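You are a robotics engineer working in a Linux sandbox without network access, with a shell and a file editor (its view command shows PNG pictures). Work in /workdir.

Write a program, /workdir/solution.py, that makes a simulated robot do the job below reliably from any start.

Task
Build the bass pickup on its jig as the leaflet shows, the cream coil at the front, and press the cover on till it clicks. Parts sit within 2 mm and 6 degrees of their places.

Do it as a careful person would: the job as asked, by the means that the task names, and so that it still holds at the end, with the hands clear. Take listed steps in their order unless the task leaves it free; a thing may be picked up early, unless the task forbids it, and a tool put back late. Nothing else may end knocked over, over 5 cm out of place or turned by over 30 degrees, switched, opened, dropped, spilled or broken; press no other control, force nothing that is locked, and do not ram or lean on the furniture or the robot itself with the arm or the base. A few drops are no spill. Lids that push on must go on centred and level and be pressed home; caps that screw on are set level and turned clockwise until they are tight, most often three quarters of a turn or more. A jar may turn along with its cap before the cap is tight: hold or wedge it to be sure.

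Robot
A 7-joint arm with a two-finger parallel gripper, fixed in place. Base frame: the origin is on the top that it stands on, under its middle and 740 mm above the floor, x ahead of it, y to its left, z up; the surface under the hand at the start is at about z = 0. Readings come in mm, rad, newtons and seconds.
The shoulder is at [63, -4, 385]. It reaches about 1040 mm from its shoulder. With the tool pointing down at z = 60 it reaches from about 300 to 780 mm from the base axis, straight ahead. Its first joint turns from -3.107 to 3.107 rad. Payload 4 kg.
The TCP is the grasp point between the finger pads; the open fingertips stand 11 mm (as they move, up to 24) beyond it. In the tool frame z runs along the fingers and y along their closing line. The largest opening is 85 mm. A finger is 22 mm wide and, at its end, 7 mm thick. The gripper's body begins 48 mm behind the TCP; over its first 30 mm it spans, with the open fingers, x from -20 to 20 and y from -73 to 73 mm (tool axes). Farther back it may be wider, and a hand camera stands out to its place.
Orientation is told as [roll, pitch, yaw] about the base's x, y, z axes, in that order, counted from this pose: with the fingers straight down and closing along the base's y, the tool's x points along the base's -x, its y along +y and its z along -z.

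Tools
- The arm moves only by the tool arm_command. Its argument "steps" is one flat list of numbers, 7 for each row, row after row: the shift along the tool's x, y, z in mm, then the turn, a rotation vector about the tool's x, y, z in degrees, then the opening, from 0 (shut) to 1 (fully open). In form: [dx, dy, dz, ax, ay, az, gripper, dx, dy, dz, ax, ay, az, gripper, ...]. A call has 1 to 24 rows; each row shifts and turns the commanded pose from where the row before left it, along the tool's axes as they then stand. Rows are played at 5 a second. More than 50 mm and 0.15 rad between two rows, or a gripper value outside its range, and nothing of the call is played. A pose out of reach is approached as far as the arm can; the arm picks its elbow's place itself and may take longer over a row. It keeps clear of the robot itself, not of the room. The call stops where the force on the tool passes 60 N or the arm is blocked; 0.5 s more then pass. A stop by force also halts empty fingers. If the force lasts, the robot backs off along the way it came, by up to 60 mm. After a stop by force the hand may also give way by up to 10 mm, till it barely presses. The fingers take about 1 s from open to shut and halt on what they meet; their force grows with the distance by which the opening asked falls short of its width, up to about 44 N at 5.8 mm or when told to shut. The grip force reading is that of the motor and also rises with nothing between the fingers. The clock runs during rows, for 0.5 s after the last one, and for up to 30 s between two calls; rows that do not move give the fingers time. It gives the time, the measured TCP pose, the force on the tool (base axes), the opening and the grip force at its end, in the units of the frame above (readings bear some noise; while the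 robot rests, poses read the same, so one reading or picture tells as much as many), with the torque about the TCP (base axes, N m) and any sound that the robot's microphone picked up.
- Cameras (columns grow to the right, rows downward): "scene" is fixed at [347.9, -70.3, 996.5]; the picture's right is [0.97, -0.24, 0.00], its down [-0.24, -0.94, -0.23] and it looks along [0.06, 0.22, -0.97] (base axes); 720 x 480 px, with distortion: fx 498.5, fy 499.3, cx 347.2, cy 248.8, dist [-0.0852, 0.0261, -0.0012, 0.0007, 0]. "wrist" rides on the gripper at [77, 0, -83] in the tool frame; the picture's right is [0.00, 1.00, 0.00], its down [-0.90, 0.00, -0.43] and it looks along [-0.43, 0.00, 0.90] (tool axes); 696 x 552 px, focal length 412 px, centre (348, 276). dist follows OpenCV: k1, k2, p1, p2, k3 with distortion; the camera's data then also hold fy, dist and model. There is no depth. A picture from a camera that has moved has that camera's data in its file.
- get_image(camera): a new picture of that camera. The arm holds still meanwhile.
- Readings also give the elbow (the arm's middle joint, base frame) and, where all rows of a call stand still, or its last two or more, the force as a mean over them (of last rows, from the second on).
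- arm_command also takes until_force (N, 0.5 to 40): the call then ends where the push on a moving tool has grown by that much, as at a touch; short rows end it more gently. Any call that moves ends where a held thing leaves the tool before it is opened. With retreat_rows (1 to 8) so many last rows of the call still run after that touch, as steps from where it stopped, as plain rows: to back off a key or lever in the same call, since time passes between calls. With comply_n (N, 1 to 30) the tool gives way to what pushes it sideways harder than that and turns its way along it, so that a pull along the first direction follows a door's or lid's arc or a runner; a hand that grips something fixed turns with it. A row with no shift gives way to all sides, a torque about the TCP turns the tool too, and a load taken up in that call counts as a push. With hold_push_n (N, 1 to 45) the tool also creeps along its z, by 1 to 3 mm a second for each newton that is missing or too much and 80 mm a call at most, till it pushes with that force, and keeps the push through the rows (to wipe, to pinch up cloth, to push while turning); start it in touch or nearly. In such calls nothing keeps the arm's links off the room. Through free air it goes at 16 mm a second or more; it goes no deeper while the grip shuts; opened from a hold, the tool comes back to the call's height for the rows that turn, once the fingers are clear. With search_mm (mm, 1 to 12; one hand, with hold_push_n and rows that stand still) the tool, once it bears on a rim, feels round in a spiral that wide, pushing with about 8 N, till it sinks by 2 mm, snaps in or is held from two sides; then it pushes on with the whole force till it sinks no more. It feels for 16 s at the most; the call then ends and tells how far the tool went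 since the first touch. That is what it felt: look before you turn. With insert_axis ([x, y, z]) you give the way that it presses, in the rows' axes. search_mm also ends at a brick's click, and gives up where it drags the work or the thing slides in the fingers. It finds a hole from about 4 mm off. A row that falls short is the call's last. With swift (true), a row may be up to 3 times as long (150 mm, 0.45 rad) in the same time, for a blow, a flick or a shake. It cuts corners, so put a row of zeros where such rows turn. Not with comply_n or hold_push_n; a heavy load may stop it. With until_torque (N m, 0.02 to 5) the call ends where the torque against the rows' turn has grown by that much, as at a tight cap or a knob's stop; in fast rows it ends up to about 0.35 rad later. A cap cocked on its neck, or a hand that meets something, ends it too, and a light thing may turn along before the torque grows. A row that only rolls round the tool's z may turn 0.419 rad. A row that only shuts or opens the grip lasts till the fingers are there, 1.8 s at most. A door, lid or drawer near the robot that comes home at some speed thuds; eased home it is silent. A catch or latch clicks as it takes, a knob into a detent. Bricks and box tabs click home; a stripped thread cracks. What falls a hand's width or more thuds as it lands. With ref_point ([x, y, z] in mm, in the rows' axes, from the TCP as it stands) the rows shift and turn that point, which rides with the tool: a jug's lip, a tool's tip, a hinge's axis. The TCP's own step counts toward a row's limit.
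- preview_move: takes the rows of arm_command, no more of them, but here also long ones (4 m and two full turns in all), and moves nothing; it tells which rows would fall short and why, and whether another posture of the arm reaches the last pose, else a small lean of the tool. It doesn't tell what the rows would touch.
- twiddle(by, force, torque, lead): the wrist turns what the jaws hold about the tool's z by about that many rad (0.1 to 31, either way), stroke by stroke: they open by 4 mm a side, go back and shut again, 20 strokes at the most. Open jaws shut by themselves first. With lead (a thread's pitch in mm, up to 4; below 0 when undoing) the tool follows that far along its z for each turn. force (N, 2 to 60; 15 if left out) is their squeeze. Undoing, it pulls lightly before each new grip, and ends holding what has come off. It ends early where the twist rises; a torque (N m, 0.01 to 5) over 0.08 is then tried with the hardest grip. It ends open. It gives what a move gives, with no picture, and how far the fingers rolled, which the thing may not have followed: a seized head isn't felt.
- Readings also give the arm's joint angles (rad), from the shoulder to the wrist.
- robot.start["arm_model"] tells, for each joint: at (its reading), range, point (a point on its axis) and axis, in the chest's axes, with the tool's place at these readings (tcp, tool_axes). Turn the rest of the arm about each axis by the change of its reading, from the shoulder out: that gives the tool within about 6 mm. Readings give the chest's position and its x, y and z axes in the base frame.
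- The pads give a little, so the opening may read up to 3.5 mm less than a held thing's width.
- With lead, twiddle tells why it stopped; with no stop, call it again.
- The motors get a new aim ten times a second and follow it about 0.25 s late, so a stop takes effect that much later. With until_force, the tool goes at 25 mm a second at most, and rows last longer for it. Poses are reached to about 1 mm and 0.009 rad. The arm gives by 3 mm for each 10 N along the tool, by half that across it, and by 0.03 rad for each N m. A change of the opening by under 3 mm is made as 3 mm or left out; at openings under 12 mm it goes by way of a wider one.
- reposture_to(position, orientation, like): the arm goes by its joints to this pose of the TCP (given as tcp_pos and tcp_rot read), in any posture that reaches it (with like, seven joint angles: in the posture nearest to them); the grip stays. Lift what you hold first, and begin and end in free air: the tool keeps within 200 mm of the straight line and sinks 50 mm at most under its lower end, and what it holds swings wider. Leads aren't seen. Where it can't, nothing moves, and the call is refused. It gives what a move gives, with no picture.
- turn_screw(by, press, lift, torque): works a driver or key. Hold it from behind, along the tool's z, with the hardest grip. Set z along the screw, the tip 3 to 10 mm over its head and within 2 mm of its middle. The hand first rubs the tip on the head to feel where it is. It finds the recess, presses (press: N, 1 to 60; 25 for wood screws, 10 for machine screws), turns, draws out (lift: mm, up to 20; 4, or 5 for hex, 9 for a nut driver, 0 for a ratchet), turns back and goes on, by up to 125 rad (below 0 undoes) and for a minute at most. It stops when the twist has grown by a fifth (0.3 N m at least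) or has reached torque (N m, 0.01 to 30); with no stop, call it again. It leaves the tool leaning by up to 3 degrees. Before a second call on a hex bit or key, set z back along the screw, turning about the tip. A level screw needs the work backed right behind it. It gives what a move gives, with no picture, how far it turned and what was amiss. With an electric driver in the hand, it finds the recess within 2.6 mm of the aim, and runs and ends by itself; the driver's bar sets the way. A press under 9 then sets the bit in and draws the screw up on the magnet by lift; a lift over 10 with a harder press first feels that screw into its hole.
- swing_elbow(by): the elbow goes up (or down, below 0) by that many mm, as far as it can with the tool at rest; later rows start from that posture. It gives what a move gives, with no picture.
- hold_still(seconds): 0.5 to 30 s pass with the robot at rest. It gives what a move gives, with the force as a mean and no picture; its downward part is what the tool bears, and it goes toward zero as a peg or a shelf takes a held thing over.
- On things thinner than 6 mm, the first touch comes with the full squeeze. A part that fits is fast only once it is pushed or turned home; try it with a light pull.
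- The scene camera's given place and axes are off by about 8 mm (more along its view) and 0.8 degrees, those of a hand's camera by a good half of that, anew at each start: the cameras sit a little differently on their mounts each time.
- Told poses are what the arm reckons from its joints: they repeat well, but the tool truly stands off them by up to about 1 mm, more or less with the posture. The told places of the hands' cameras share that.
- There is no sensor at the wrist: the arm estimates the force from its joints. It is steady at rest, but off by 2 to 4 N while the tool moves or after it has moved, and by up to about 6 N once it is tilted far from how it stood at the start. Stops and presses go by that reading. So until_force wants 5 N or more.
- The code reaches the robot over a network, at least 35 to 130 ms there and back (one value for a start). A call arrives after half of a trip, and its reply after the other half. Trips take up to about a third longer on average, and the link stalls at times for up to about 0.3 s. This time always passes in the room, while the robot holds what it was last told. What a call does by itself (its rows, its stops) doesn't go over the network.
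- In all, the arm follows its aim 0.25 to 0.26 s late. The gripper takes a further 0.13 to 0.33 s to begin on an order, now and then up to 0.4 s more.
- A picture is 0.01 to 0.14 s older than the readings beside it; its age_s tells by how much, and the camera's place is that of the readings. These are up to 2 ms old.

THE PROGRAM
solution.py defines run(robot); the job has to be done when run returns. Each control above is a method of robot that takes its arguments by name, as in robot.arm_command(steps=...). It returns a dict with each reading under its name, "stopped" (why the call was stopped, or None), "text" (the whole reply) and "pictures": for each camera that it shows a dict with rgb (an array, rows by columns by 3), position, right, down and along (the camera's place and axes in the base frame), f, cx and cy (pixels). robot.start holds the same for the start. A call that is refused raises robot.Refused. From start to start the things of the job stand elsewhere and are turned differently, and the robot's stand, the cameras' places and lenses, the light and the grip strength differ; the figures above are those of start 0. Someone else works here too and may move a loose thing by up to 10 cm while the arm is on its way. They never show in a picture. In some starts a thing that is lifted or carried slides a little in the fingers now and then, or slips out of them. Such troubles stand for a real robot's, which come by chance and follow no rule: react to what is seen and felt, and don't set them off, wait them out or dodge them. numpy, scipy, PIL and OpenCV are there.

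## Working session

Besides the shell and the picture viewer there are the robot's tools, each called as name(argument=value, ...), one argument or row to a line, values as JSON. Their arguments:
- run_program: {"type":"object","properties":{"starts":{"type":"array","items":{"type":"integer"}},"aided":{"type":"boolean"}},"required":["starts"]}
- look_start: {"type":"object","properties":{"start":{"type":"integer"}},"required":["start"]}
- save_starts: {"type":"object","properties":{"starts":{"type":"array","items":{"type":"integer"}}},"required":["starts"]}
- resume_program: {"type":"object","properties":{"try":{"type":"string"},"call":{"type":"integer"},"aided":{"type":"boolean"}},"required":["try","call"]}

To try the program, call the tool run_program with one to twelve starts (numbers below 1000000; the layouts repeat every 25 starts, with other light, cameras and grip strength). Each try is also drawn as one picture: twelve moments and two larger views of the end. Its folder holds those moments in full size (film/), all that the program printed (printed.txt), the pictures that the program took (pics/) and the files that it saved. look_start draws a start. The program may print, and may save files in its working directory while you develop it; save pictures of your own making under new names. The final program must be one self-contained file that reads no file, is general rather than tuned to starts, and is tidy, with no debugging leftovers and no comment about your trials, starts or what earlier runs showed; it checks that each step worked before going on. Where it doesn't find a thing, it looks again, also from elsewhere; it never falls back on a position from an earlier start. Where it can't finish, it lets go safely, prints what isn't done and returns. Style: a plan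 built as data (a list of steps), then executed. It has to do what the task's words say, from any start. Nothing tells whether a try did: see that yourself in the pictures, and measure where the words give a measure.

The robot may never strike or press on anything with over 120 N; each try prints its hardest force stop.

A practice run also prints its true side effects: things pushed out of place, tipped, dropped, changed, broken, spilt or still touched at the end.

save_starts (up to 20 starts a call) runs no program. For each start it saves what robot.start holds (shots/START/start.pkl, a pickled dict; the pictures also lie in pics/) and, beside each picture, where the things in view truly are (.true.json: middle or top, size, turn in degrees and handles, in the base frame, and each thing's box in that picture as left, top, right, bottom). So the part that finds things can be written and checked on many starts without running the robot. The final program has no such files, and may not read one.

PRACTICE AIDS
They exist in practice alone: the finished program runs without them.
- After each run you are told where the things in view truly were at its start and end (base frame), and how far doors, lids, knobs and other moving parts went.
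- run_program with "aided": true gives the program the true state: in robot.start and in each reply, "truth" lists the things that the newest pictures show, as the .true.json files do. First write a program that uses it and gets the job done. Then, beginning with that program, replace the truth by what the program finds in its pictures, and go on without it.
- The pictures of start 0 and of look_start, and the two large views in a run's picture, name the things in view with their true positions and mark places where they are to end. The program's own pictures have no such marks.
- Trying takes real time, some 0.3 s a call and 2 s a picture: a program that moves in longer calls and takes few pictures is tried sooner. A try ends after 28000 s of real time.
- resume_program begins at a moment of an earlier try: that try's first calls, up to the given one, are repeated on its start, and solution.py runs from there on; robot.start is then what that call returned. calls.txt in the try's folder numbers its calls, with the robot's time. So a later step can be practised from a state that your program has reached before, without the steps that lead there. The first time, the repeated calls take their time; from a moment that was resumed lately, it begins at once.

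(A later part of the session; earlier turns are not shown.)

View /workdir/tmp/a.png

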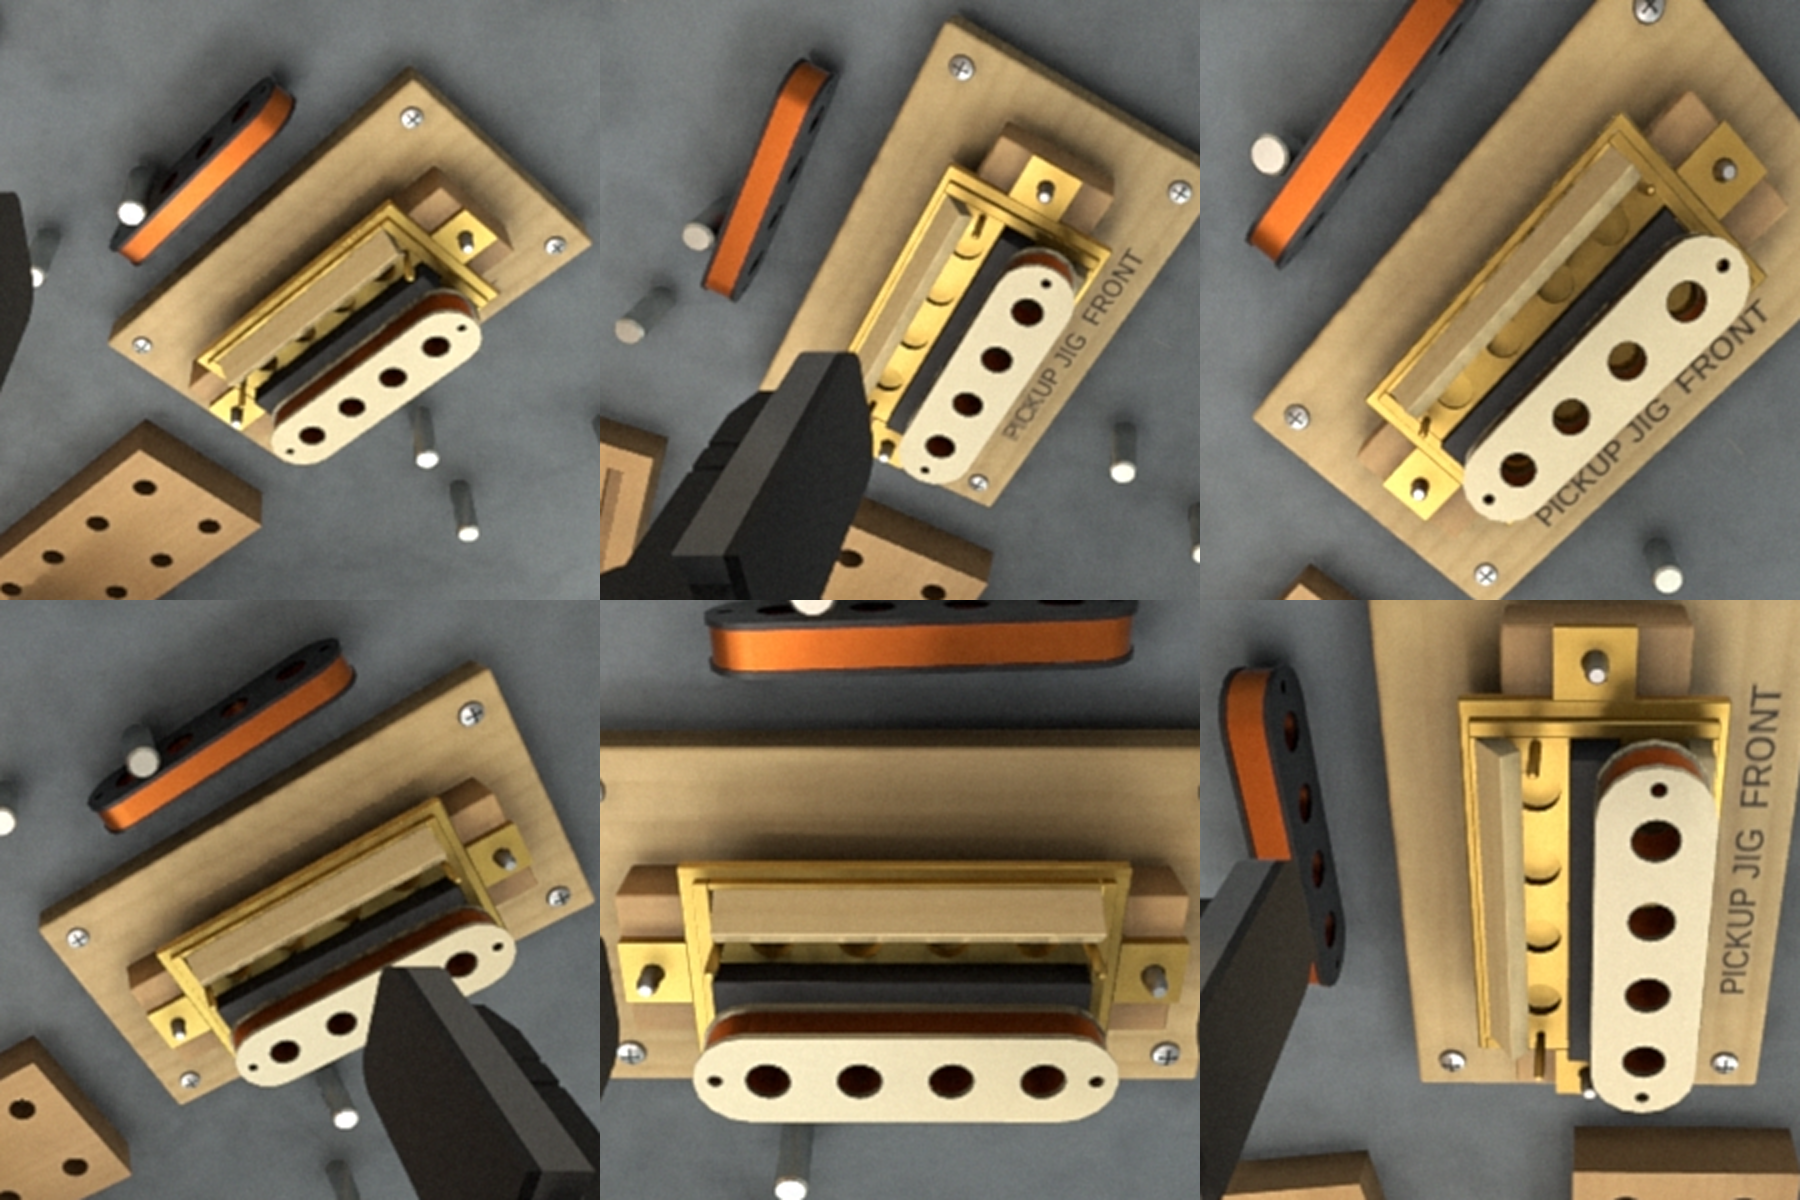

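```bash
cd /workdir; wc -l dev/*.py; cat dev/x2.py dev/x4.py dev/rs.py dev/mk.sh
```

```text
   126 dev/arm.py
    40 dev/base.py
   108 dev/bench.py
    98 dev/core.py
   142 dev/core_old.py
    12 dev/e1.py
    28 dev/e2.py
    24 dev/e3.py
    27 dev/e4.py
    23 dev/e5.py
     8 dev/ed.py
    20 dev/final.py
   197 dev/find.py
    92 dev/fit.py
   227 dev/grasp.py
    34 dev/inj.py
   617 dev/job.py
   108 dev/kin.py
    67 dev/lib.py
    59 dev/meas.py
    13 dev/mont.py
    18 dev/rs.py
    36 dev/s1.py
    65 dev/shapes.py
   153 dev/vis0.py
   156 dev/vis0_old.py
    67 dev/vis1.py
    16 dev/x1.py
    20 dev/x2.py
    13 dev/x3.py
     1 dev/x4.py
     2 dev/x5.py
    31 dev/x6.py
     6 dev/x7.py
    30 dev/x8.py
  2684 total

def run(robot):
    builder, k, tool = restore(robot, STATE)
    step = PLAN[k]
    builder.held = None
    if SEATED:
        builder.bench.built.append(Thing(KINDS[step.part], builder.seat_of(step)))
    builder.fitted = dict(zip(PLAN, builder.bench.built[1:]))
    builder.arm.aim = builder.arm.pose
    builder.amiss = np.array(PLACE, float)
    try:
        builder.recover()
        globals().update(TRIES=10)
        for _ in range(STEPS):
            if not builder.persist(builder.do_next_step):
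                trace('FAILED'); break
        builder.persist(builder.withdraw)
    except Exception:
        import traceback; trace(traceback.format_exc())
    pickle.dump(LOG, open('log.pkl', 'wb'))
STATE, SEATED, PLACE, STEPS = '/workdir/runs/046_start320/state_109.pkl', True, (297, -586, 0), 3


def restore(robot, path):
    s = pickle.load(open(path, 'rb'))
    robot.start['pictures'] = robot.get_image(camera='wrist')['pictures']
    robot = Spy(robot)
    b = Builder(robot)
    P = lambda p: None if p is None else Pose(*p)
    T = lambda ts: [Thing(KINDS.get(n) or Kind("jig", JIG, WOOD), P(p)) for n, p in ts]
    b.bench.jig, b.bench.leaflet, b.bench.hue = P(s['jig']), P(s['leaflet']), s['hue']
    b.bench.leaflet_half = LEAFLET_HALF + 10
    b.arm.mount, b.arm.aim, b.arm.opening = P(s['mount']), P(s['aim']), s['opening']
    b.bench.loose, b.bench.built = T(s['loose']), T(s['built'])
    b.held = (T(s['held']) or [None])[0]
    g = s['grasp']
    b.grasp = g and Grasp(P(g[0]), P(g[1]), KINDS[g[2]], *g[3:])
    robot.n = int(path.split('_')[-1][:-4])
    return b, s['step'], P(s['tool'])
#!/bin/bash
cd /workdir/dev; for n in $(cat ORDER) "$@"; do cat $n.py; done > ../solution.py; python -m py_compile ../solution.py && wc -l ../solution.py
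```

```bash
cd /workdir; cat dev/job.py
```

```text
# ---------------------------------------------------------------- the job

Step = namedtuple("Step", "text part base seat entry let_go way")
Step.__doc__ = """One part to fit: its seat in the frame of the part it goes on, the height over the seat at which it
first meets that part, the height at which the fingers must let go, and the way it goes in."""

PLAN = [
    Step("base plate onto the jig's pins", "base plate", "jig", flat(0, 0, JIG_TOP), 9.5, 0, "lower"),
    Step("ceramic bar into the middle channel", "bar", "base plate", flat(0, 0, 3), 3, 0, "tuck_in"),
    Step("spacer into the front channel", "spacer", "base plate", flat(0, -20.9, 3), 3, 0, "tuck_in"),
    Step("spacer into the back channel", "spacer", "base plate", flat(0, 20.9, 3), 3, 0, "tuck_in"),
    Step("cream coil onto the front posts", "cream coil", "base plate", flat(0, -ROW, 13), 6, 0, "lower"),
    Step("black coil onto the back posts", "black coil", "base plate", flat(0, ROW, 13), 6, 3.4, "lower"),
    *(Step(f"pole piece into hole {k + 1} of the {coil}", "pole piece", coil, flat(x, 0, -10), 21, 10.5, "lower")
      for coil in ("cream coil", "black coil") for k, x in enumerate(HOLES)),
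    Step("cover on till it clicks", "cover", "base plate", flat(0, 0, 3), 21, 0, "snap_on"),
]

TRIES = 14
CARRY = 58.0
TOP, RIM_OPENING, TIP_ALLOWANCE = 23.0, 42.0, 0.8
REGISTERED = np.array([0.8, 0.8, 0.5, 0.001, 0.001, 0.002])
SETTLED = np.array([0.35, 0.35, 0.15, 0.001, 0.001, 0.005])
ON_SEAT = np.array([0.5, 0.35, 3.0, 0.006, 0.04, 0.006])
IN_HOLE = np.array([0.15, 0.15, 3.0, 0.002, 0.002, 0.002])
NUDGES = [(0, 0), (-0.7, 0), (0.7, 0), (0, 0.6), (0, -0.6), (-1.4, 0), (1.4, 0), (-0.8, 0.7), (-0.8, -0.7), (0.8, 0.7),
          (0.8, -0.7), (-2.2, 0), (2.2, 0)]

# A strip goes into its channel by one corner: that corner's offset toward the end wall, toward the side wall and
# upward, and how much of the sideways and of the lengthwise tilt is left.
TUCK = [(-2.0, -2.0, 5.5, 1, 1), (-2.0, -2.0, -0.3, 1, 1), (3.5, -2.0, -0.3, 1, 1), (3.5, -2.0, -0.8, 1, 0),
        (1.0, 3.0, -1.3, 1, 0), (0.5, 2.4, -1.6, 0, 0), (0, 0, -2.5, 0, 0)]


def facing(pose, frame):
    """Of a pose and its half turn, the one that points the way of the frame."""
    return pose if pose.rot[:, 0] @ frame.rot[:, 0] > 0 else pose @ flat(0, 0, 0, math.pi)


class Builder:
    def __init__(self, robot):
        self.robot = robot
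        self.arm = Arm(robot)
        self.bench = Bench()
        self.held = self.taken = self.grasp = self.amiss = None
        self.jolted = False
        self.fitted, self.perches, self.unchecked = {}, {}, set()
        self.doubted_spots, self.empty_spots, self.cramped_spots, self.dragged = [], [], [], []
        self.lucky_nudges = {}
        self.surveys = 0

    # ---- getting about

    def travel(self, goal, first=(), then=()):
        if self.arm.joints[5] < 0:
            self.carry(from_polar(azimuth(self.arm.pose.pos), 420, OVER_ALL + 90, 0, 0, polar(self.arm.pose)[5]))
            self.arm.unflip()
            trace('unflipped', self.arm.joints)  #dbg
        self.carry(goal, first, then)

    def carry(self, goal, first=(), then=()):
        arm = self.arm
        hanging = tip_reach(min(first, default=arm.width)) if self.held is None else 42.0
        height = OVER_ALL if self.bench.leaflet is None else CARRY + hanging
        rows = self.bench.route(arm.aim, goal, arm.joints[6], max(arm.opening, arm.width), height)
        if rows is None:
            raise Setback("no free way for the arm")
        arm.glide([*first, *rows, *then])
        arm.raise_elbow()

    def view_of(self, target, distance, twist=-180, lean=0):
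        """A list with a picture of the target, or an empty one if the camera cannot get there."""
        tool = self.bench.viewpoint(target, distance, rad(twist), rad(lean))
        if tool is not None:
            with contextlib.suppress(Setback):
                self.travel(tool)
                return [self.arm.look()]
        return []

    # ---- looking round

    def find_jig(self):
        """Finds the jig from high up: where the scene camera suggests it, and failing that all round the arm.

        Till the wrist camera is calibrated, the table may seem higher or lower than it is.
        """
        scene = View(self.robot.get_image(camera="scene")["pictures"]["scene"])
        guesses = [pose.pos for _, pose in Chart([scene], flat(200, 0), 700, 850, 2.5).search(JIG, keep=2, apart=60)]
        guesses += [from_polar(rad(bearing), 500, 0, 0, 0, 0).pos for bearing in range(-120, 121, 30)]
        for guess in guesses:
            views = self.view_of(guess, 410)
            for _, near in Chart(views, flat(*guess[:2]), 260, 260, 1.5).search(JIG, range(-24, 25, 6), 60, 3, 25):
                jig, mount, score = calibrate(flat(*near.pos[:2], 0, near.yaw), self.arm.mount, views)
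                trace('find jig', pp(jig), score, pp(self.arm.mount.inv() @ mount))  #dbg
                if score > 0.7:
                    self.arm.mount = mount
                    return jig, self.view_of(jig.pos, 410) + views
        raise Setback("the jig is not in sight")

    def learn_bench(self):
        """Finds the jig, its front and the leaflet, calibrates the wrist camera on the jig, and lists the parts."""
        bench = self.bench
        jig, views = self.find_jig()
        jig = fit(JIG, jig, views[:1])[0]
        if print_on(views[0], jig, 1) > print_on(views[0], jig, -1):
            jig = jig @ flat(0, 0, 0, math.pi)
        views += self.view_of(jig((0, 150, 0)), 410)
        ground = jig(np.mgrid[-250:300:10, -150:170:10, 0:1].reshape(3, -1).T)
        bench.hue = np.median(views[0].tints_at(ground[views[0].shows(ground)][None])[0], 0)[:2]
        feet = Chart(views, flat(*jig((30, 215, 0))[:2], 0, jig.yaw), 200, 70, 1.5).search(LEAFLET_FOOT, yaws=120)
        if not feet:
            raise Setback("the leaflet is not in sight")
        bench.jig, bench.leaflet, bench.leaflet_half = jig, facing(feet[0][1], jig), np.inf
        for twist, lean in ((-270, 0), (-225, 22), (-180, 0), (-135, -15), (-90, 0)):
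            views += self.view_of(jig((0, 0, 20)), 190, twist, lean)
        wide = self.survey_views()
        showing = [view for view in views + wide if view.shows(jig.pos[None])[0]]
        jig, mount, score = calibrate(jig, self.arm.mount, showing)
        trace('jig', pp(jig), score, 'mount', pp(CAMERA.inv() @ mount), 'leaflet', pp(jig.inv() @ bench.leaflet), print_on(views[0], jig, 1), print_on(views[0], jig, -1))  #dbg
        if score < 0.5:
            raise Setback("the pictures of the jig do not agree")
        felt = self.press(flat(*jig.pos, jig.yaw).raised(JIG_TOP), NARROW, 5) - TIP_ALLOWANCE
        trace('felt', felt, jig.pos[2] + felt)  #dbg
        jig, self.arm.mount, score = calibrate(jig.raised(felt * (abs(felt) < 3)), mount, showing, 0.02)
        trace('  again', pp(jig), score)  #dbg
        remount(wide, self.arm.mount)
        bench.jig = flat(*jig.pos, jig.yaw)
        bench.built = [Thing(Kind("jig", JIG, WOOD), jig)]
        bench.centre_leaflet(views + wide)
        trace('leaflet', pp(jig.inv() @ bench.leaflet))  #dbg
        self.take_stock(wide)

    def survey_views(self, shift=0.0):
        rows = (-165, -15, 135)
        return [view for k, u in enumerate((-220, -70, 80, 230)) for v in rows[::1 if k % 2 else -1]
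                for view in self.view_of(self.bench.jig((u + shift, v + shift / 2, 0)), 290)]

    def take_stock(self, views, centre=None, radius=np.inf):
        """Lists the loose things anew: all of them, or those within a radius of a centre."""
        bench = self.bench
        frame = flat(*(bench.jig.pos if centre is None else centre)[:2], 0, bench.jig.yaw)

        def wanted(pos, reach=radius):
            return np.linalg.norm((pos - frame.pos)[:2]) < reach and bench.on_station(pos * (1, 1, 0), 3)[0] \
                and bench.jig.inv()(pos)[0] > STATION_LEFT - 40 and not is_among(pos, self.empty_spots)

        bench.loose = [thing for thing in bench.loose if not wanted(thing.pose.pos, radius - 15)]
        chart = Chart(views, frame, min(400, radius + 60), min(310, radius + 60), 1.5)
        bench.loose += find_things(chart, bench.hue, bench.things, wanted, self.perches)
        for t in bench.loose: trace('   stock', t.kind.name, '%.2f' % t.score, pp(t.pose))  #dbg

    def look_round(self, centre):
        targets = centre + 60 * np.array([(1, 1, 0), (1, -1, 0), (-1, -1, 0), (-1, 1, 0)])
        self.take_stock([view for target in targets for view in self.view_of(target, 260)], centre, 150)

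    def nearest(self, part):
        """The loose part of this name to take next, first any on the work; looked for anew if none is known."""
        bench = self.bench
        for again in (False, True):
            if again:
                self.surveys += 1
                self.take_stock(self.survey_views(45.0 * (self.surveys % 3 - 1) or 20.0))
            parts = [thing for thing in bench.loose if thing.kind.part == part]
            if parts:
                return min(parts, key=lambda thing: (
                    not bench.on_work(thing), len(thing.failed_grasps), thing.kind.toppled,
                    np.linalg.norm(thing.pose.pos - bench.jig.pos)))
        raise Setback(f"no {part} is in sight")

    # ---- handling

    def holds_firmly(self):
        return self.grasp.direct and self.arm.width > self.grasp.width - 3.5

    def fetch(self, part):
        """Ends with a part of this name in the fingers, held so that it can be fitted."""
        for _ in range(4):
            if self.held is None:
                self.pick(self.nearest(part))
            elif self.held.kind.part != part or not self.holds_firmly():
                put = self.set_aside()
                self.pick(put if put.kind.part == part else self.nearest(part))
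            if self.holds_firmly():
                return
        raise Setback(f"no firm hold on the {part}")

    def pick(self, thing, depth=0):
        """Takes a loose thing up, first setting aside the parts that are in the way."""
        looked = False
        for _ in range(6):
            grasp, blockers = choose_grasp(self.bench, thing)
            blockers = burdens(self.bench, thing) or blockers
            if blockers and depth < 2:
                trace('blocked by', blockers[0].kind.name)  #dbg
                self.pick(blockers[0], depth + 1)
                self.set_aside()
                looked = False
            elif grasp is None:
                self.make_room(thing)
                raise Setback(f"no way to grasp the {thing.kind.name}", thing.pose.pos)
            elif looked:
                return self.take(thing, grasp)
            else:
                self.travel(backed_off(grasp.tool, 55))
                self.confirm(thing)
                looked = True
        raise Setback(f"the way to the {thing.kind.name} does not come free")

    def make_room(self, thing):
        """Where a second round of pictures still shows no way to a thing, drags it or a block beside it a little."""
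        arm = self.arm
        if not is_among(thing.pose.pos, self.cramped_spots):
            return self.cramped_spots.append(thing.pose.pos)
        mover, start, end = choose_drag(self.bench, thing, self.dragged)
        trace('drag', mover and mover.kind.name, start and pp(mover.pose.inv() @ start @ Pose(rot=DOWN)), start and end.pos - start.pos)  #dbg
        if mover is not None:
            self.dragged.append(mover.kind)
            self.travel(start.raised(12), [0.0])
            arm.feel(line(arm.aim, start.raised(-4), 1.5), 7)
            pressed = arm.aim.raised(-3)
            end = end.raised(pressed.pos[2] - start.pos[2])
            arm.move([pressed, *line(pressed, end, 3.0), end])
            trace('  dragged', arm.pose.pos - start.pos, arm.force)  #dbg
            arm.move(line(arm.aim, arm.aim.raised(30), 10.0))

    def confirm(self, thing):
        """Checks from close by that the thing is still there; one that a second round of pictures shows is believed."""
        seen = find_again(thing, self.arm.look(), self.bench.hue, self.bench.besides(thing))
        if seen is not None:
            thing.pose = facing(seen.pose, thing.pose)
        elif not is_among(thing.pose.pos, self.doubted_spots):
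            self.doubted_spots.append(thing.pose.pos)
            raise Setback(f"the {thing.kind.name} is not where it was", thing.pose.pos)

    def take(self, thing, grasp):
        arm = self.arm
        trace('take', thing.kind.name, 'tool', pp(grasp.tool @ Pose(rot=DOWN)), 'held', pp(grasp.held), grasp.width, grasp.opening, grasp.direct)  #dbg
        self.travel(backed_off(grasp.tool, 55), [grasp.opening], [backed_off(grasp.tool, 30)])
        arm.feel(line(arm.aim, Pose(grasp.tool.pos, arm.aim.rot), 4.0), 9)
        if np.linalg.norm(arm.pose.pos - grasp.tool.pos) < (4.5 if thing.kind.toppled else 2.5):
            shut = grasp.width - 8 if grasp.width > 20 else 0.0
            arm.move([shut, shut])
            trace('  shut', pp(arm.pose.inv() @ grasp.tool), arm.width, arm.reply['grasp_force'])  #dbg
            grasp = as_felt(grasp, arm.width)
            if max(EMPTY, grasp.width - 3.5) < arm.width < grasp.width + 2:
                self.bench.loose.remove(thing)
                slip = (arm.pose.inv() @ grasp.tool).pos * (1, 0, 1)
                self.held, self.taken, self.grasp = Thing(grasp.kind, grasp.held.shifted(slip)), thing, grasp
                free = arm.aim.shifted(self.bench.way_out(thing))
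                return arm.move([0.0, *through([arm.aim, free, *lifted(free)], 10.0)])
            if is_among(thing.pose.pos, self.doubted_spots) and arm.width < shut + EMPTY:
                self.empty_spots.append(thing.pose.pos)
        trace('  miss', pp(arm.pose.inv() @ grasp.tool), arm.width)  #dbg
        thing.failed_grasps.append(grasp.tool)
        arm.move([grasp.opening, *line(arm.aim, backed_off(arm.aim, 55), 15.0)])
        twice = len(thing.failed_grasps) % 2 == 0
        raise Setback(f"the fingers missed the {thing.kind.name}", thing.pose.pos if twice else None)

    def measure_held(self):
        """Corrects where the held thing sits in the fingers, and gives the picture."""
        view = self.arm.look()
        pose, score = find_in_hand(self.held, view, self.arm.width)
        trace('  held', pp(self.held.pose.inv() @ pose), '%.2f' % score)  #dbg
        if self.arm.width < EMPTY:
            raise Setback(f"the {self.held.kind.name} has left the fingers")
        if score > 0.3:
            self.held.pose = pose
        return view

    def let_go(self, spare):
        arm = self.arm
        thing = Thing(self.held.kind, arm.pose @ self.held.pose)
        self.held = None
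        rest = arm.relaxed()
        arm.move([rest, rest, max(NARROW, self.grasp.width + spare), *line(rest, rest.raised(12), 4.0),
                  *line(rest.raised(12), backed_off(rest.raised(12), 40), 20.0), FULL_OPENING])
< truncated lines 279-322 >
...     trace('LOST', self.held.kind.name, place, arm.pose.pos)  #dbg
                self.held, self.amiss = None, place
        start = arm.relaxed()
        clear = start.raised(max(0.0, 110.0 - start.pos[2]))
        arm.move([*line(arm.aim, start), *line(start, clear, 15.0), FULL_OPENING if self.held is None else 0.0])
        if self.amiss is not None and self.held is None:
            self.look_round(self.amiss * (1, 1, 0))
            self.amiss = None

    # ---- fitting

    def sighted(self, thing, view, in_view):
        """Where one picture shows a built thing, and how well; the jig in that picture takes out the camera's error."""
        bench, jig = self.bench, self.bench.built[0]
        seen = fit(JIG, jig.pose, [view], REGISTERED, [*bench.besides(jig), in_view])[0]
        pose, score = fit(thing.shape, seen @ jig.pose.inv() @ thing.pose, [view], SETTLED,
                          [*bench.besides(thing), in_view], (4, 2.5, 1.5))
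        trace('  base', (seen.pos - jig.pose.pos), pp(thing.pose.inv() @ pose), '%.2f' % score)  #dbg
        return pose, score

    def seat_of(self, step, view=None, in_view=None):
        """Where the part of this step belongs: as reckoned, or as a picture shows it, with one more thing in view."""
        base = next(thing for thing in self.bench.built if thing.kind.name == step.base)
        return (base.pose if view is None else self.sighted(base, view, in_view)[0]) @ step.seat

    def tool_for(self, seat):
        """The tool pose that puts the held part on its seat, the best way round."""
        ways = 12 if self.held.shape is POLE else 2
        tools = [seat @ flat(0, 0, 0, 2 * math.pi * k / ways) @ self.held.pose.inv() for k in range(ways)]
        return min(tools, key=lambda tool: (not self.bench.allows(tool, self.grasp.width), winding(tool)))

    def aim_at(self, step):
        """Hovers over the seat and measures the held part and its seat in one picture; gives the seat."""
        self.arm.clicked = False
        seat = self.seat_of(step)
        self.jolted = True
        self.unchecked.add(step)
        self.perches[step.part] = (seat.pos[2], seat.pos[2] + step.entry)
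        self.travel(self.tool_for(seat).raised(step.entry + 8))
        view = self.measure_held()
        if not self.holds_firmly():
            raise Setback(f"the {step.part} has shifted in the fingers")
        seat = self.seat_of(step, view, Thing(self.held.kind, view.tool @ self.held.pose))
        checkpoint(self, step)  #dbg
        return seat

    def enter(self, step, tool, slack, force):
        """Lowers the held part with a light force; where it meets an edge, lifts it and tries a little to the side."""
        arm = self.arm
        height = step.entry + 3.0
        lucky = self.lucky_nudges.get(step.part, (0, 0))
        for nudge in [lucky] + [nudge for nudge in NUDGES if nudge != lucky]:
            shifted = tool.shifted(flat(0, 0, 0, tool.yaw)((*nudge, 0)))
            arm.glide(line(arm.aim, shifted.raised(height)))
            bottom = arm.aim.raised((step.let_go or -3.5) - height)
            entered = arm.aim.raised(max(-6.0, bottom.pos[2] - arm.aim.pos[2] + 1.5))
            arm.feel(line(arm.aim, entered, 1.5) + line(entered, bottom, 3.0), force)
            height = arm.pose.pos[2] - tool.pos[2]
            trace('  peck', nudge, arm.pose.pos - tool.pos, arm.force)  #dbg
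            if not self.holds_firmly():
                break
            if height < step.let_go + slack:
                self.lucky_nudges[step.part] = nudge
                return
            height += 2.5
        self.give_up_hold()

    def give_up_hold(self):
        """A part that does not go in is put down and taken anew."""
        self.grasp = self.grasp._replace(direct=False)
        raise Setback(f"the {self.held.kind.part} does not go in")

    def lower(self, step, seat):
        self.enter(step, self.tool_for(seat), 1.6, 9 if self.held.shape is PLATE else 7)
        return self.let_go(4.5)

    def tuck_in(self, step, seat):
        """Dips one corner of the held strip into its channel, slides it to the walls and levels it there."""
        tool, half = self.tool_for(seat), self.held.shape.boxes[0, 1]
        end = math.copysign(1, seat.inv()(tool.pos)[0])
        side = math.copysign(1, step.seat.pos[1])
        corner = seat @ flat(end * half[0], side * half[1])
        roll = math.atan(1.6 / (2 * half[1] - 0.5)) if half[1] > 3 else rad(16)
        poses = [corner @ Pose((end * x, side * y, z), turn([-side * roll * rolled, end * rad(2.5) * pitched, 0]))
                 @ corner.inv() @ tool for x, y, z, rolled, pitched in TUCK]
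        self.arm.glide(line(self.arm.aim, poses[0].raised(3)) + poses[:1])
        self.arm.move(through(poses, 2.0) + poses[-1:])
        trace('  tucked', self.arm.pose.pos - tool.pos, self.arm.force)  #dbg
        if self.arm.pose.pos[2] - tool.pos[2] > 2.2:
            self.give_up_hold()
        return self.let_go(4.5)

    def snap_on(self, step, seat):
        """Pushes the cover down till it clicks; if it slides in the grip first, the fingertips press on its rim."""
        arm, tool = self.arm, self.tool_for(seat)
        self.enter(step, tool, 2.2, 7)
        for _ in range(9):
            if not arm.clicked and arm.pose.pos[2] > tool.pos[2] - 1.5:
                arm.move([arm.aim.raised(-2)] * 2)
                trace('  push', arm.pose.pos - tool.pos, arm.force)  #dbg
        thing = self.let_go(4.5)
        if not arm.clicked:
            self.press(seat.raised(TOP), RIM_OPENING, 42)
        return thing

    def press(self, top, opening, force):
        """Presses on a face with the fingertips till the force is there or it clicks; tells how high it was felt."""
        arm = self.arm
        tool = min((top @ flat(0, 0, tip_reach(opening), yaw) @ Pose(rot=DOWN) for yaw in (0, math.pi)), key=winding)
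        self.travel(tool.raised(16), [opening])
        arm.feel(line(arm.aim, tool.raised(-3), 1.5), 7)
        for _ in range(2 + force // 5):
            arm.move([arm.aim.raised(-2.5)] * 2)
            trace('  press', arm.pose.pos - tool.pos, arm.force)  #dbg
            if arm.clicked or arm.force[2] > force:
                break
        felt = arm.pose.pos[2] - tool.pos[2]
        arm.move([*line(arm.aim, tool.raised(40), 10.0), FULL_OPENING])
        return felt

    def look_at_work(self, across):
        """A slanting picture of the work from beside the jig or from its end."""
        frames = [self.bench.jig @ flat(0, 0, 95, rad(yaw + 90 * across)) for yaw in (0, 180)]
        self.travel(min((frame @ Pose((-40, 0, 0), DOWN) for frame in frames), key=winding))
        return self.arm.look()

    def plate_shows(self, step, view):
        """Whether the plate, once fitted, still shows on its pins."""
        newest = Thing(KINDS[step.part], self.seat_of(step))
        return step is PLAN[0] or self.sighted(self.bench.built[1], view, newest)[1] > 0.39

    def is_seated(self, step, view, leeway=2.0):
        """Whether the picture shows the part of this step down on its seat."""
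        kind = KINDS[step.part]
        seat = self.seat_of(step, view, Thing(kind, self.seat_of(step)))
        upright = kind.shape is POLE
        guesses = [seat @ Pose((0, 0, rise), turn([0, pitch * rise / 40, 0])) for rise in (0, 1.5, 3, 6)
                   for pitch in ((0, 1, -1) if 0 < rise < 6 and not upright else (0,))]
        slack = IN_HOLE if upright else ON_SEAT
        others = [thing for thing in self.bench.built if thing is not self.fitted.get(step)]
        pose, score = best_fit(kind.shape, guesses, [view], slack, others, (4, 2.5, 1.5), doubt=0.01)
        foot = corners_of(kind.shape.boxes[:1])[0, ::2]
        off = seat.inv()(pose(foot)) - foot
        trace('  seated', pp(seat.inv() @ pose), '%.2f' % score, np.abs(off).max(0))  #dbg
        return score > 0.25 and (off < (1.8, 1.5, 1.5)).all() and (off > (-1.8, -1.5, -2.5)).all() \
            and tint_fits(Thing(kind, pose), [view], self.bench.hue, others, leeway) and self.plate_shows(step, view)

    def inspect(self, step):
        """Tells whether the part sits, by its click or by a picture from one of two sides; gives the pictures too."""
        views, seated = [], self.arm.clicked and step.way == "snap_on"
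        for across in (True, False):
            if not seated:
                views.append(self.look_at_work(across))
                seated = step.way != "snap_on" and self.is_seated(step, views[-1])
        self.unchecked.discard(step)
        return seated, views

    def fell_into_place(self, step):
        """Whether a part has found its seat by itself: one that is listed there, or was over the work and is missed."""
        bench = self.bench
        parts = [thing for thing in bench.loose if thing.kind.part == step.part]
        there = [thing for thing in parts if np.linalg.norm(thing.pose.pos - self.seat_of(step).pos) < 4]
        missed = step in self.unchecked and len(parts) < sum(later.part == step.part for later in self.steps_left)
        if self.held or not (there or missed):
            return False
        seated = self.arm.clicked if step.way == "snap_on" else \
            all(self.is_seated(step, self.look_at_work(across), 1.2) for across in (True, False))
        self.unchecked.discard(step)
        bench.loose = [thing for thing in bench.loose if not (seated and thing in there)]
        return seated

    def unfit(self, steps):
        """Counts the parts of these steps as loose again, to be sought on the work too."""
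        for step in steps:
            thing = self.fitted.pop(step)
            self.bench.built.remove(thing)
            self.perches[step.part] = (thing.pose.pos[2], thing.pose.pos[2] + step.entry)

    def check_plate(self, step, views):
        """Counts all the work as loose again if the plate has left its pins."""
        if not any(self.plate_shows(step, view) for view in views):
            self.unfit(list(self.fitted))
            raise Setback("the base plate has left its pins", self.bench.jig.pos)

    def has_left(self, step, view):
        """Whether a picture has a free sight of a fitted part's seat, and does not show the part there."""
        thing = self.fitted[step]
        free = in_sight(view, thing.pose(top_points(thing.shape)), self.bench.besides(thing)).mean() > 0.6
        return free and not self.is_seated(step, view)

    def recheck_strips(self):
        """After a mishap over the work, checks that the strips are still in their channels, unless coils hide them."""
        strips = [step for step in self.fitted if step.way == "tuck_in"]
        if strips and any(KINDS[step.part].shape is COIL for step in self.steps_left):
            views = [self.look_at_work(across) for across in (True, False)]
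            gone = [step for step in strips if all(self.has_left(step, view) for view in views)]
            if gone:
                self.check_plate(gone[0], views)
                self.unfit(gone)
                raise Setback(f"the {gone[0].part} has left its channel", self.bench.jig.pos)
        self.jolted = False

    def take_back(self, step, thing, views):
        """Counts a part that does not sit as loose again."""
        bench = self.bench
        self.check_plate(step, views)
        guesses = along(thing.pose) + along(self.seat_of(step))
        thing.pose, thing.score = best_fit(thing.shape, guesses, views, ANYHOW, bench.things)
        trace('  astray', pp(self.seat_of(step).inv() @ thing.pose), '%.2f' % thing.score)  #dbg
        if thing.score < 0.45 or step.part == "spacer":
            self.unchecked.add(step)
            raise Setback(f"the {step.part} is not on its seat", bench.jig.pos)
        bench.loose.append(thing)
        raise Setback(f"the {step.part} does not sit right")

    # ---- working through the plan

    @property
    def steps_left(self):
        return [step for step in PLAN if step not in self.fitted]

    def do_next_step(self):
        step = self.steps_left[0]
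        if self.jolted and self.held is None:
            self.recheck_strips()
        if not self.fell_into_place(step):
            self.fetch(step.part)
            thing = getattr(self, step.way)(step, self.aim_at(step))
            seated, views = self.inspect(step)
            if not seated and thing.shape is POLE:
                self.press(self.seat_of(step).raised(TOP), 0.0, 8)
                seated, views = self.inspect(step)
            if not seated:
                self.take_back(step, thing, views)
        self.fitted[step] = Thing(KINDS[step.part], self.seat_of(step))
        self.bench.built.append(self.fitted[step])
        self.perches.pop(step.part, None)
        self.jolted = False
        trace('DONE', step.text, self.arm.reply['time'], 'call', self.robot.n)  #dbg

    def attempt(self, action):
        """Tells whether an action went through."""
        try:
            action()
        except Setback as setback:
            trace('SETBACK', setback)  #dbg
            self.amiss = self.amiss if setback.place is None else setback.place
        except (self.robot.Refused, np.linalg.LinAlgError):
            import traceback; trace('SETBACK refused', traceback.format_exc()[-300:])  #dbg
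            self.arm.aim = self.arm.pose
        else:
            return True
        return False

    def persist(self, action):
        """Tries an action till it works; tells whether it did."""
        for _ in range(TRIES):
            if self.attempt(action):
                return True
            if not self.attempt(self.recover):
                self.attempt(self.recover)
        return False

    def withdraw(self):
        """Leaves nothing in the fingers and lifts the hand clear."""
        if self.held is not None:
            self.set_aside()
        self.arm.move(line(self.arm.aim, self.arm.aim.raised(max(0.0, 200.0 - self.arm.aim.pos[2]))))


def is_among(pos, spots):
    return any(np.linalg.norm(pos - spot) < 4 for spot in spots)


def print_on(view, jig, side):
    """How much print shows on the strip of the jig's board on one side of its block."""
    points = jig(np.mgrid[30:42:1.0, -48:48:0.7, 11.4:12].reshape(3, 12, -1).T[..., [1, 0, 2]] * (1, side, 1))
    return np.abs(np.diff(view.tints_at(points)[..., 2], axis=0)).mean()


def run(robot):
    robot = Spy(robot)  #dbg
    builder = Builder(robot)
    if builder.persist(builder.learn_bench):
        for _ in range(3 * len(PLAN)):
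            if not builder.steps_left or not builder.persist(builder.do_next_step):
                break
    builder.persist(builder.withdraw)
    left = [step.text for step in builder.steps_left]
    print("Not done: " + "; ".join(left) if left else "The pickup is built.")
run_ = run  #dbg
def run(robot):  #dbg
    try: run_(robot)  #dbg
    except Exception:  #dbg
        import traceback; trace(traceback.format_exc()); print('CRASH')  #dbg
    pickle.dump(LOG, open('log.pkl', 'wb'))  #dbg
```

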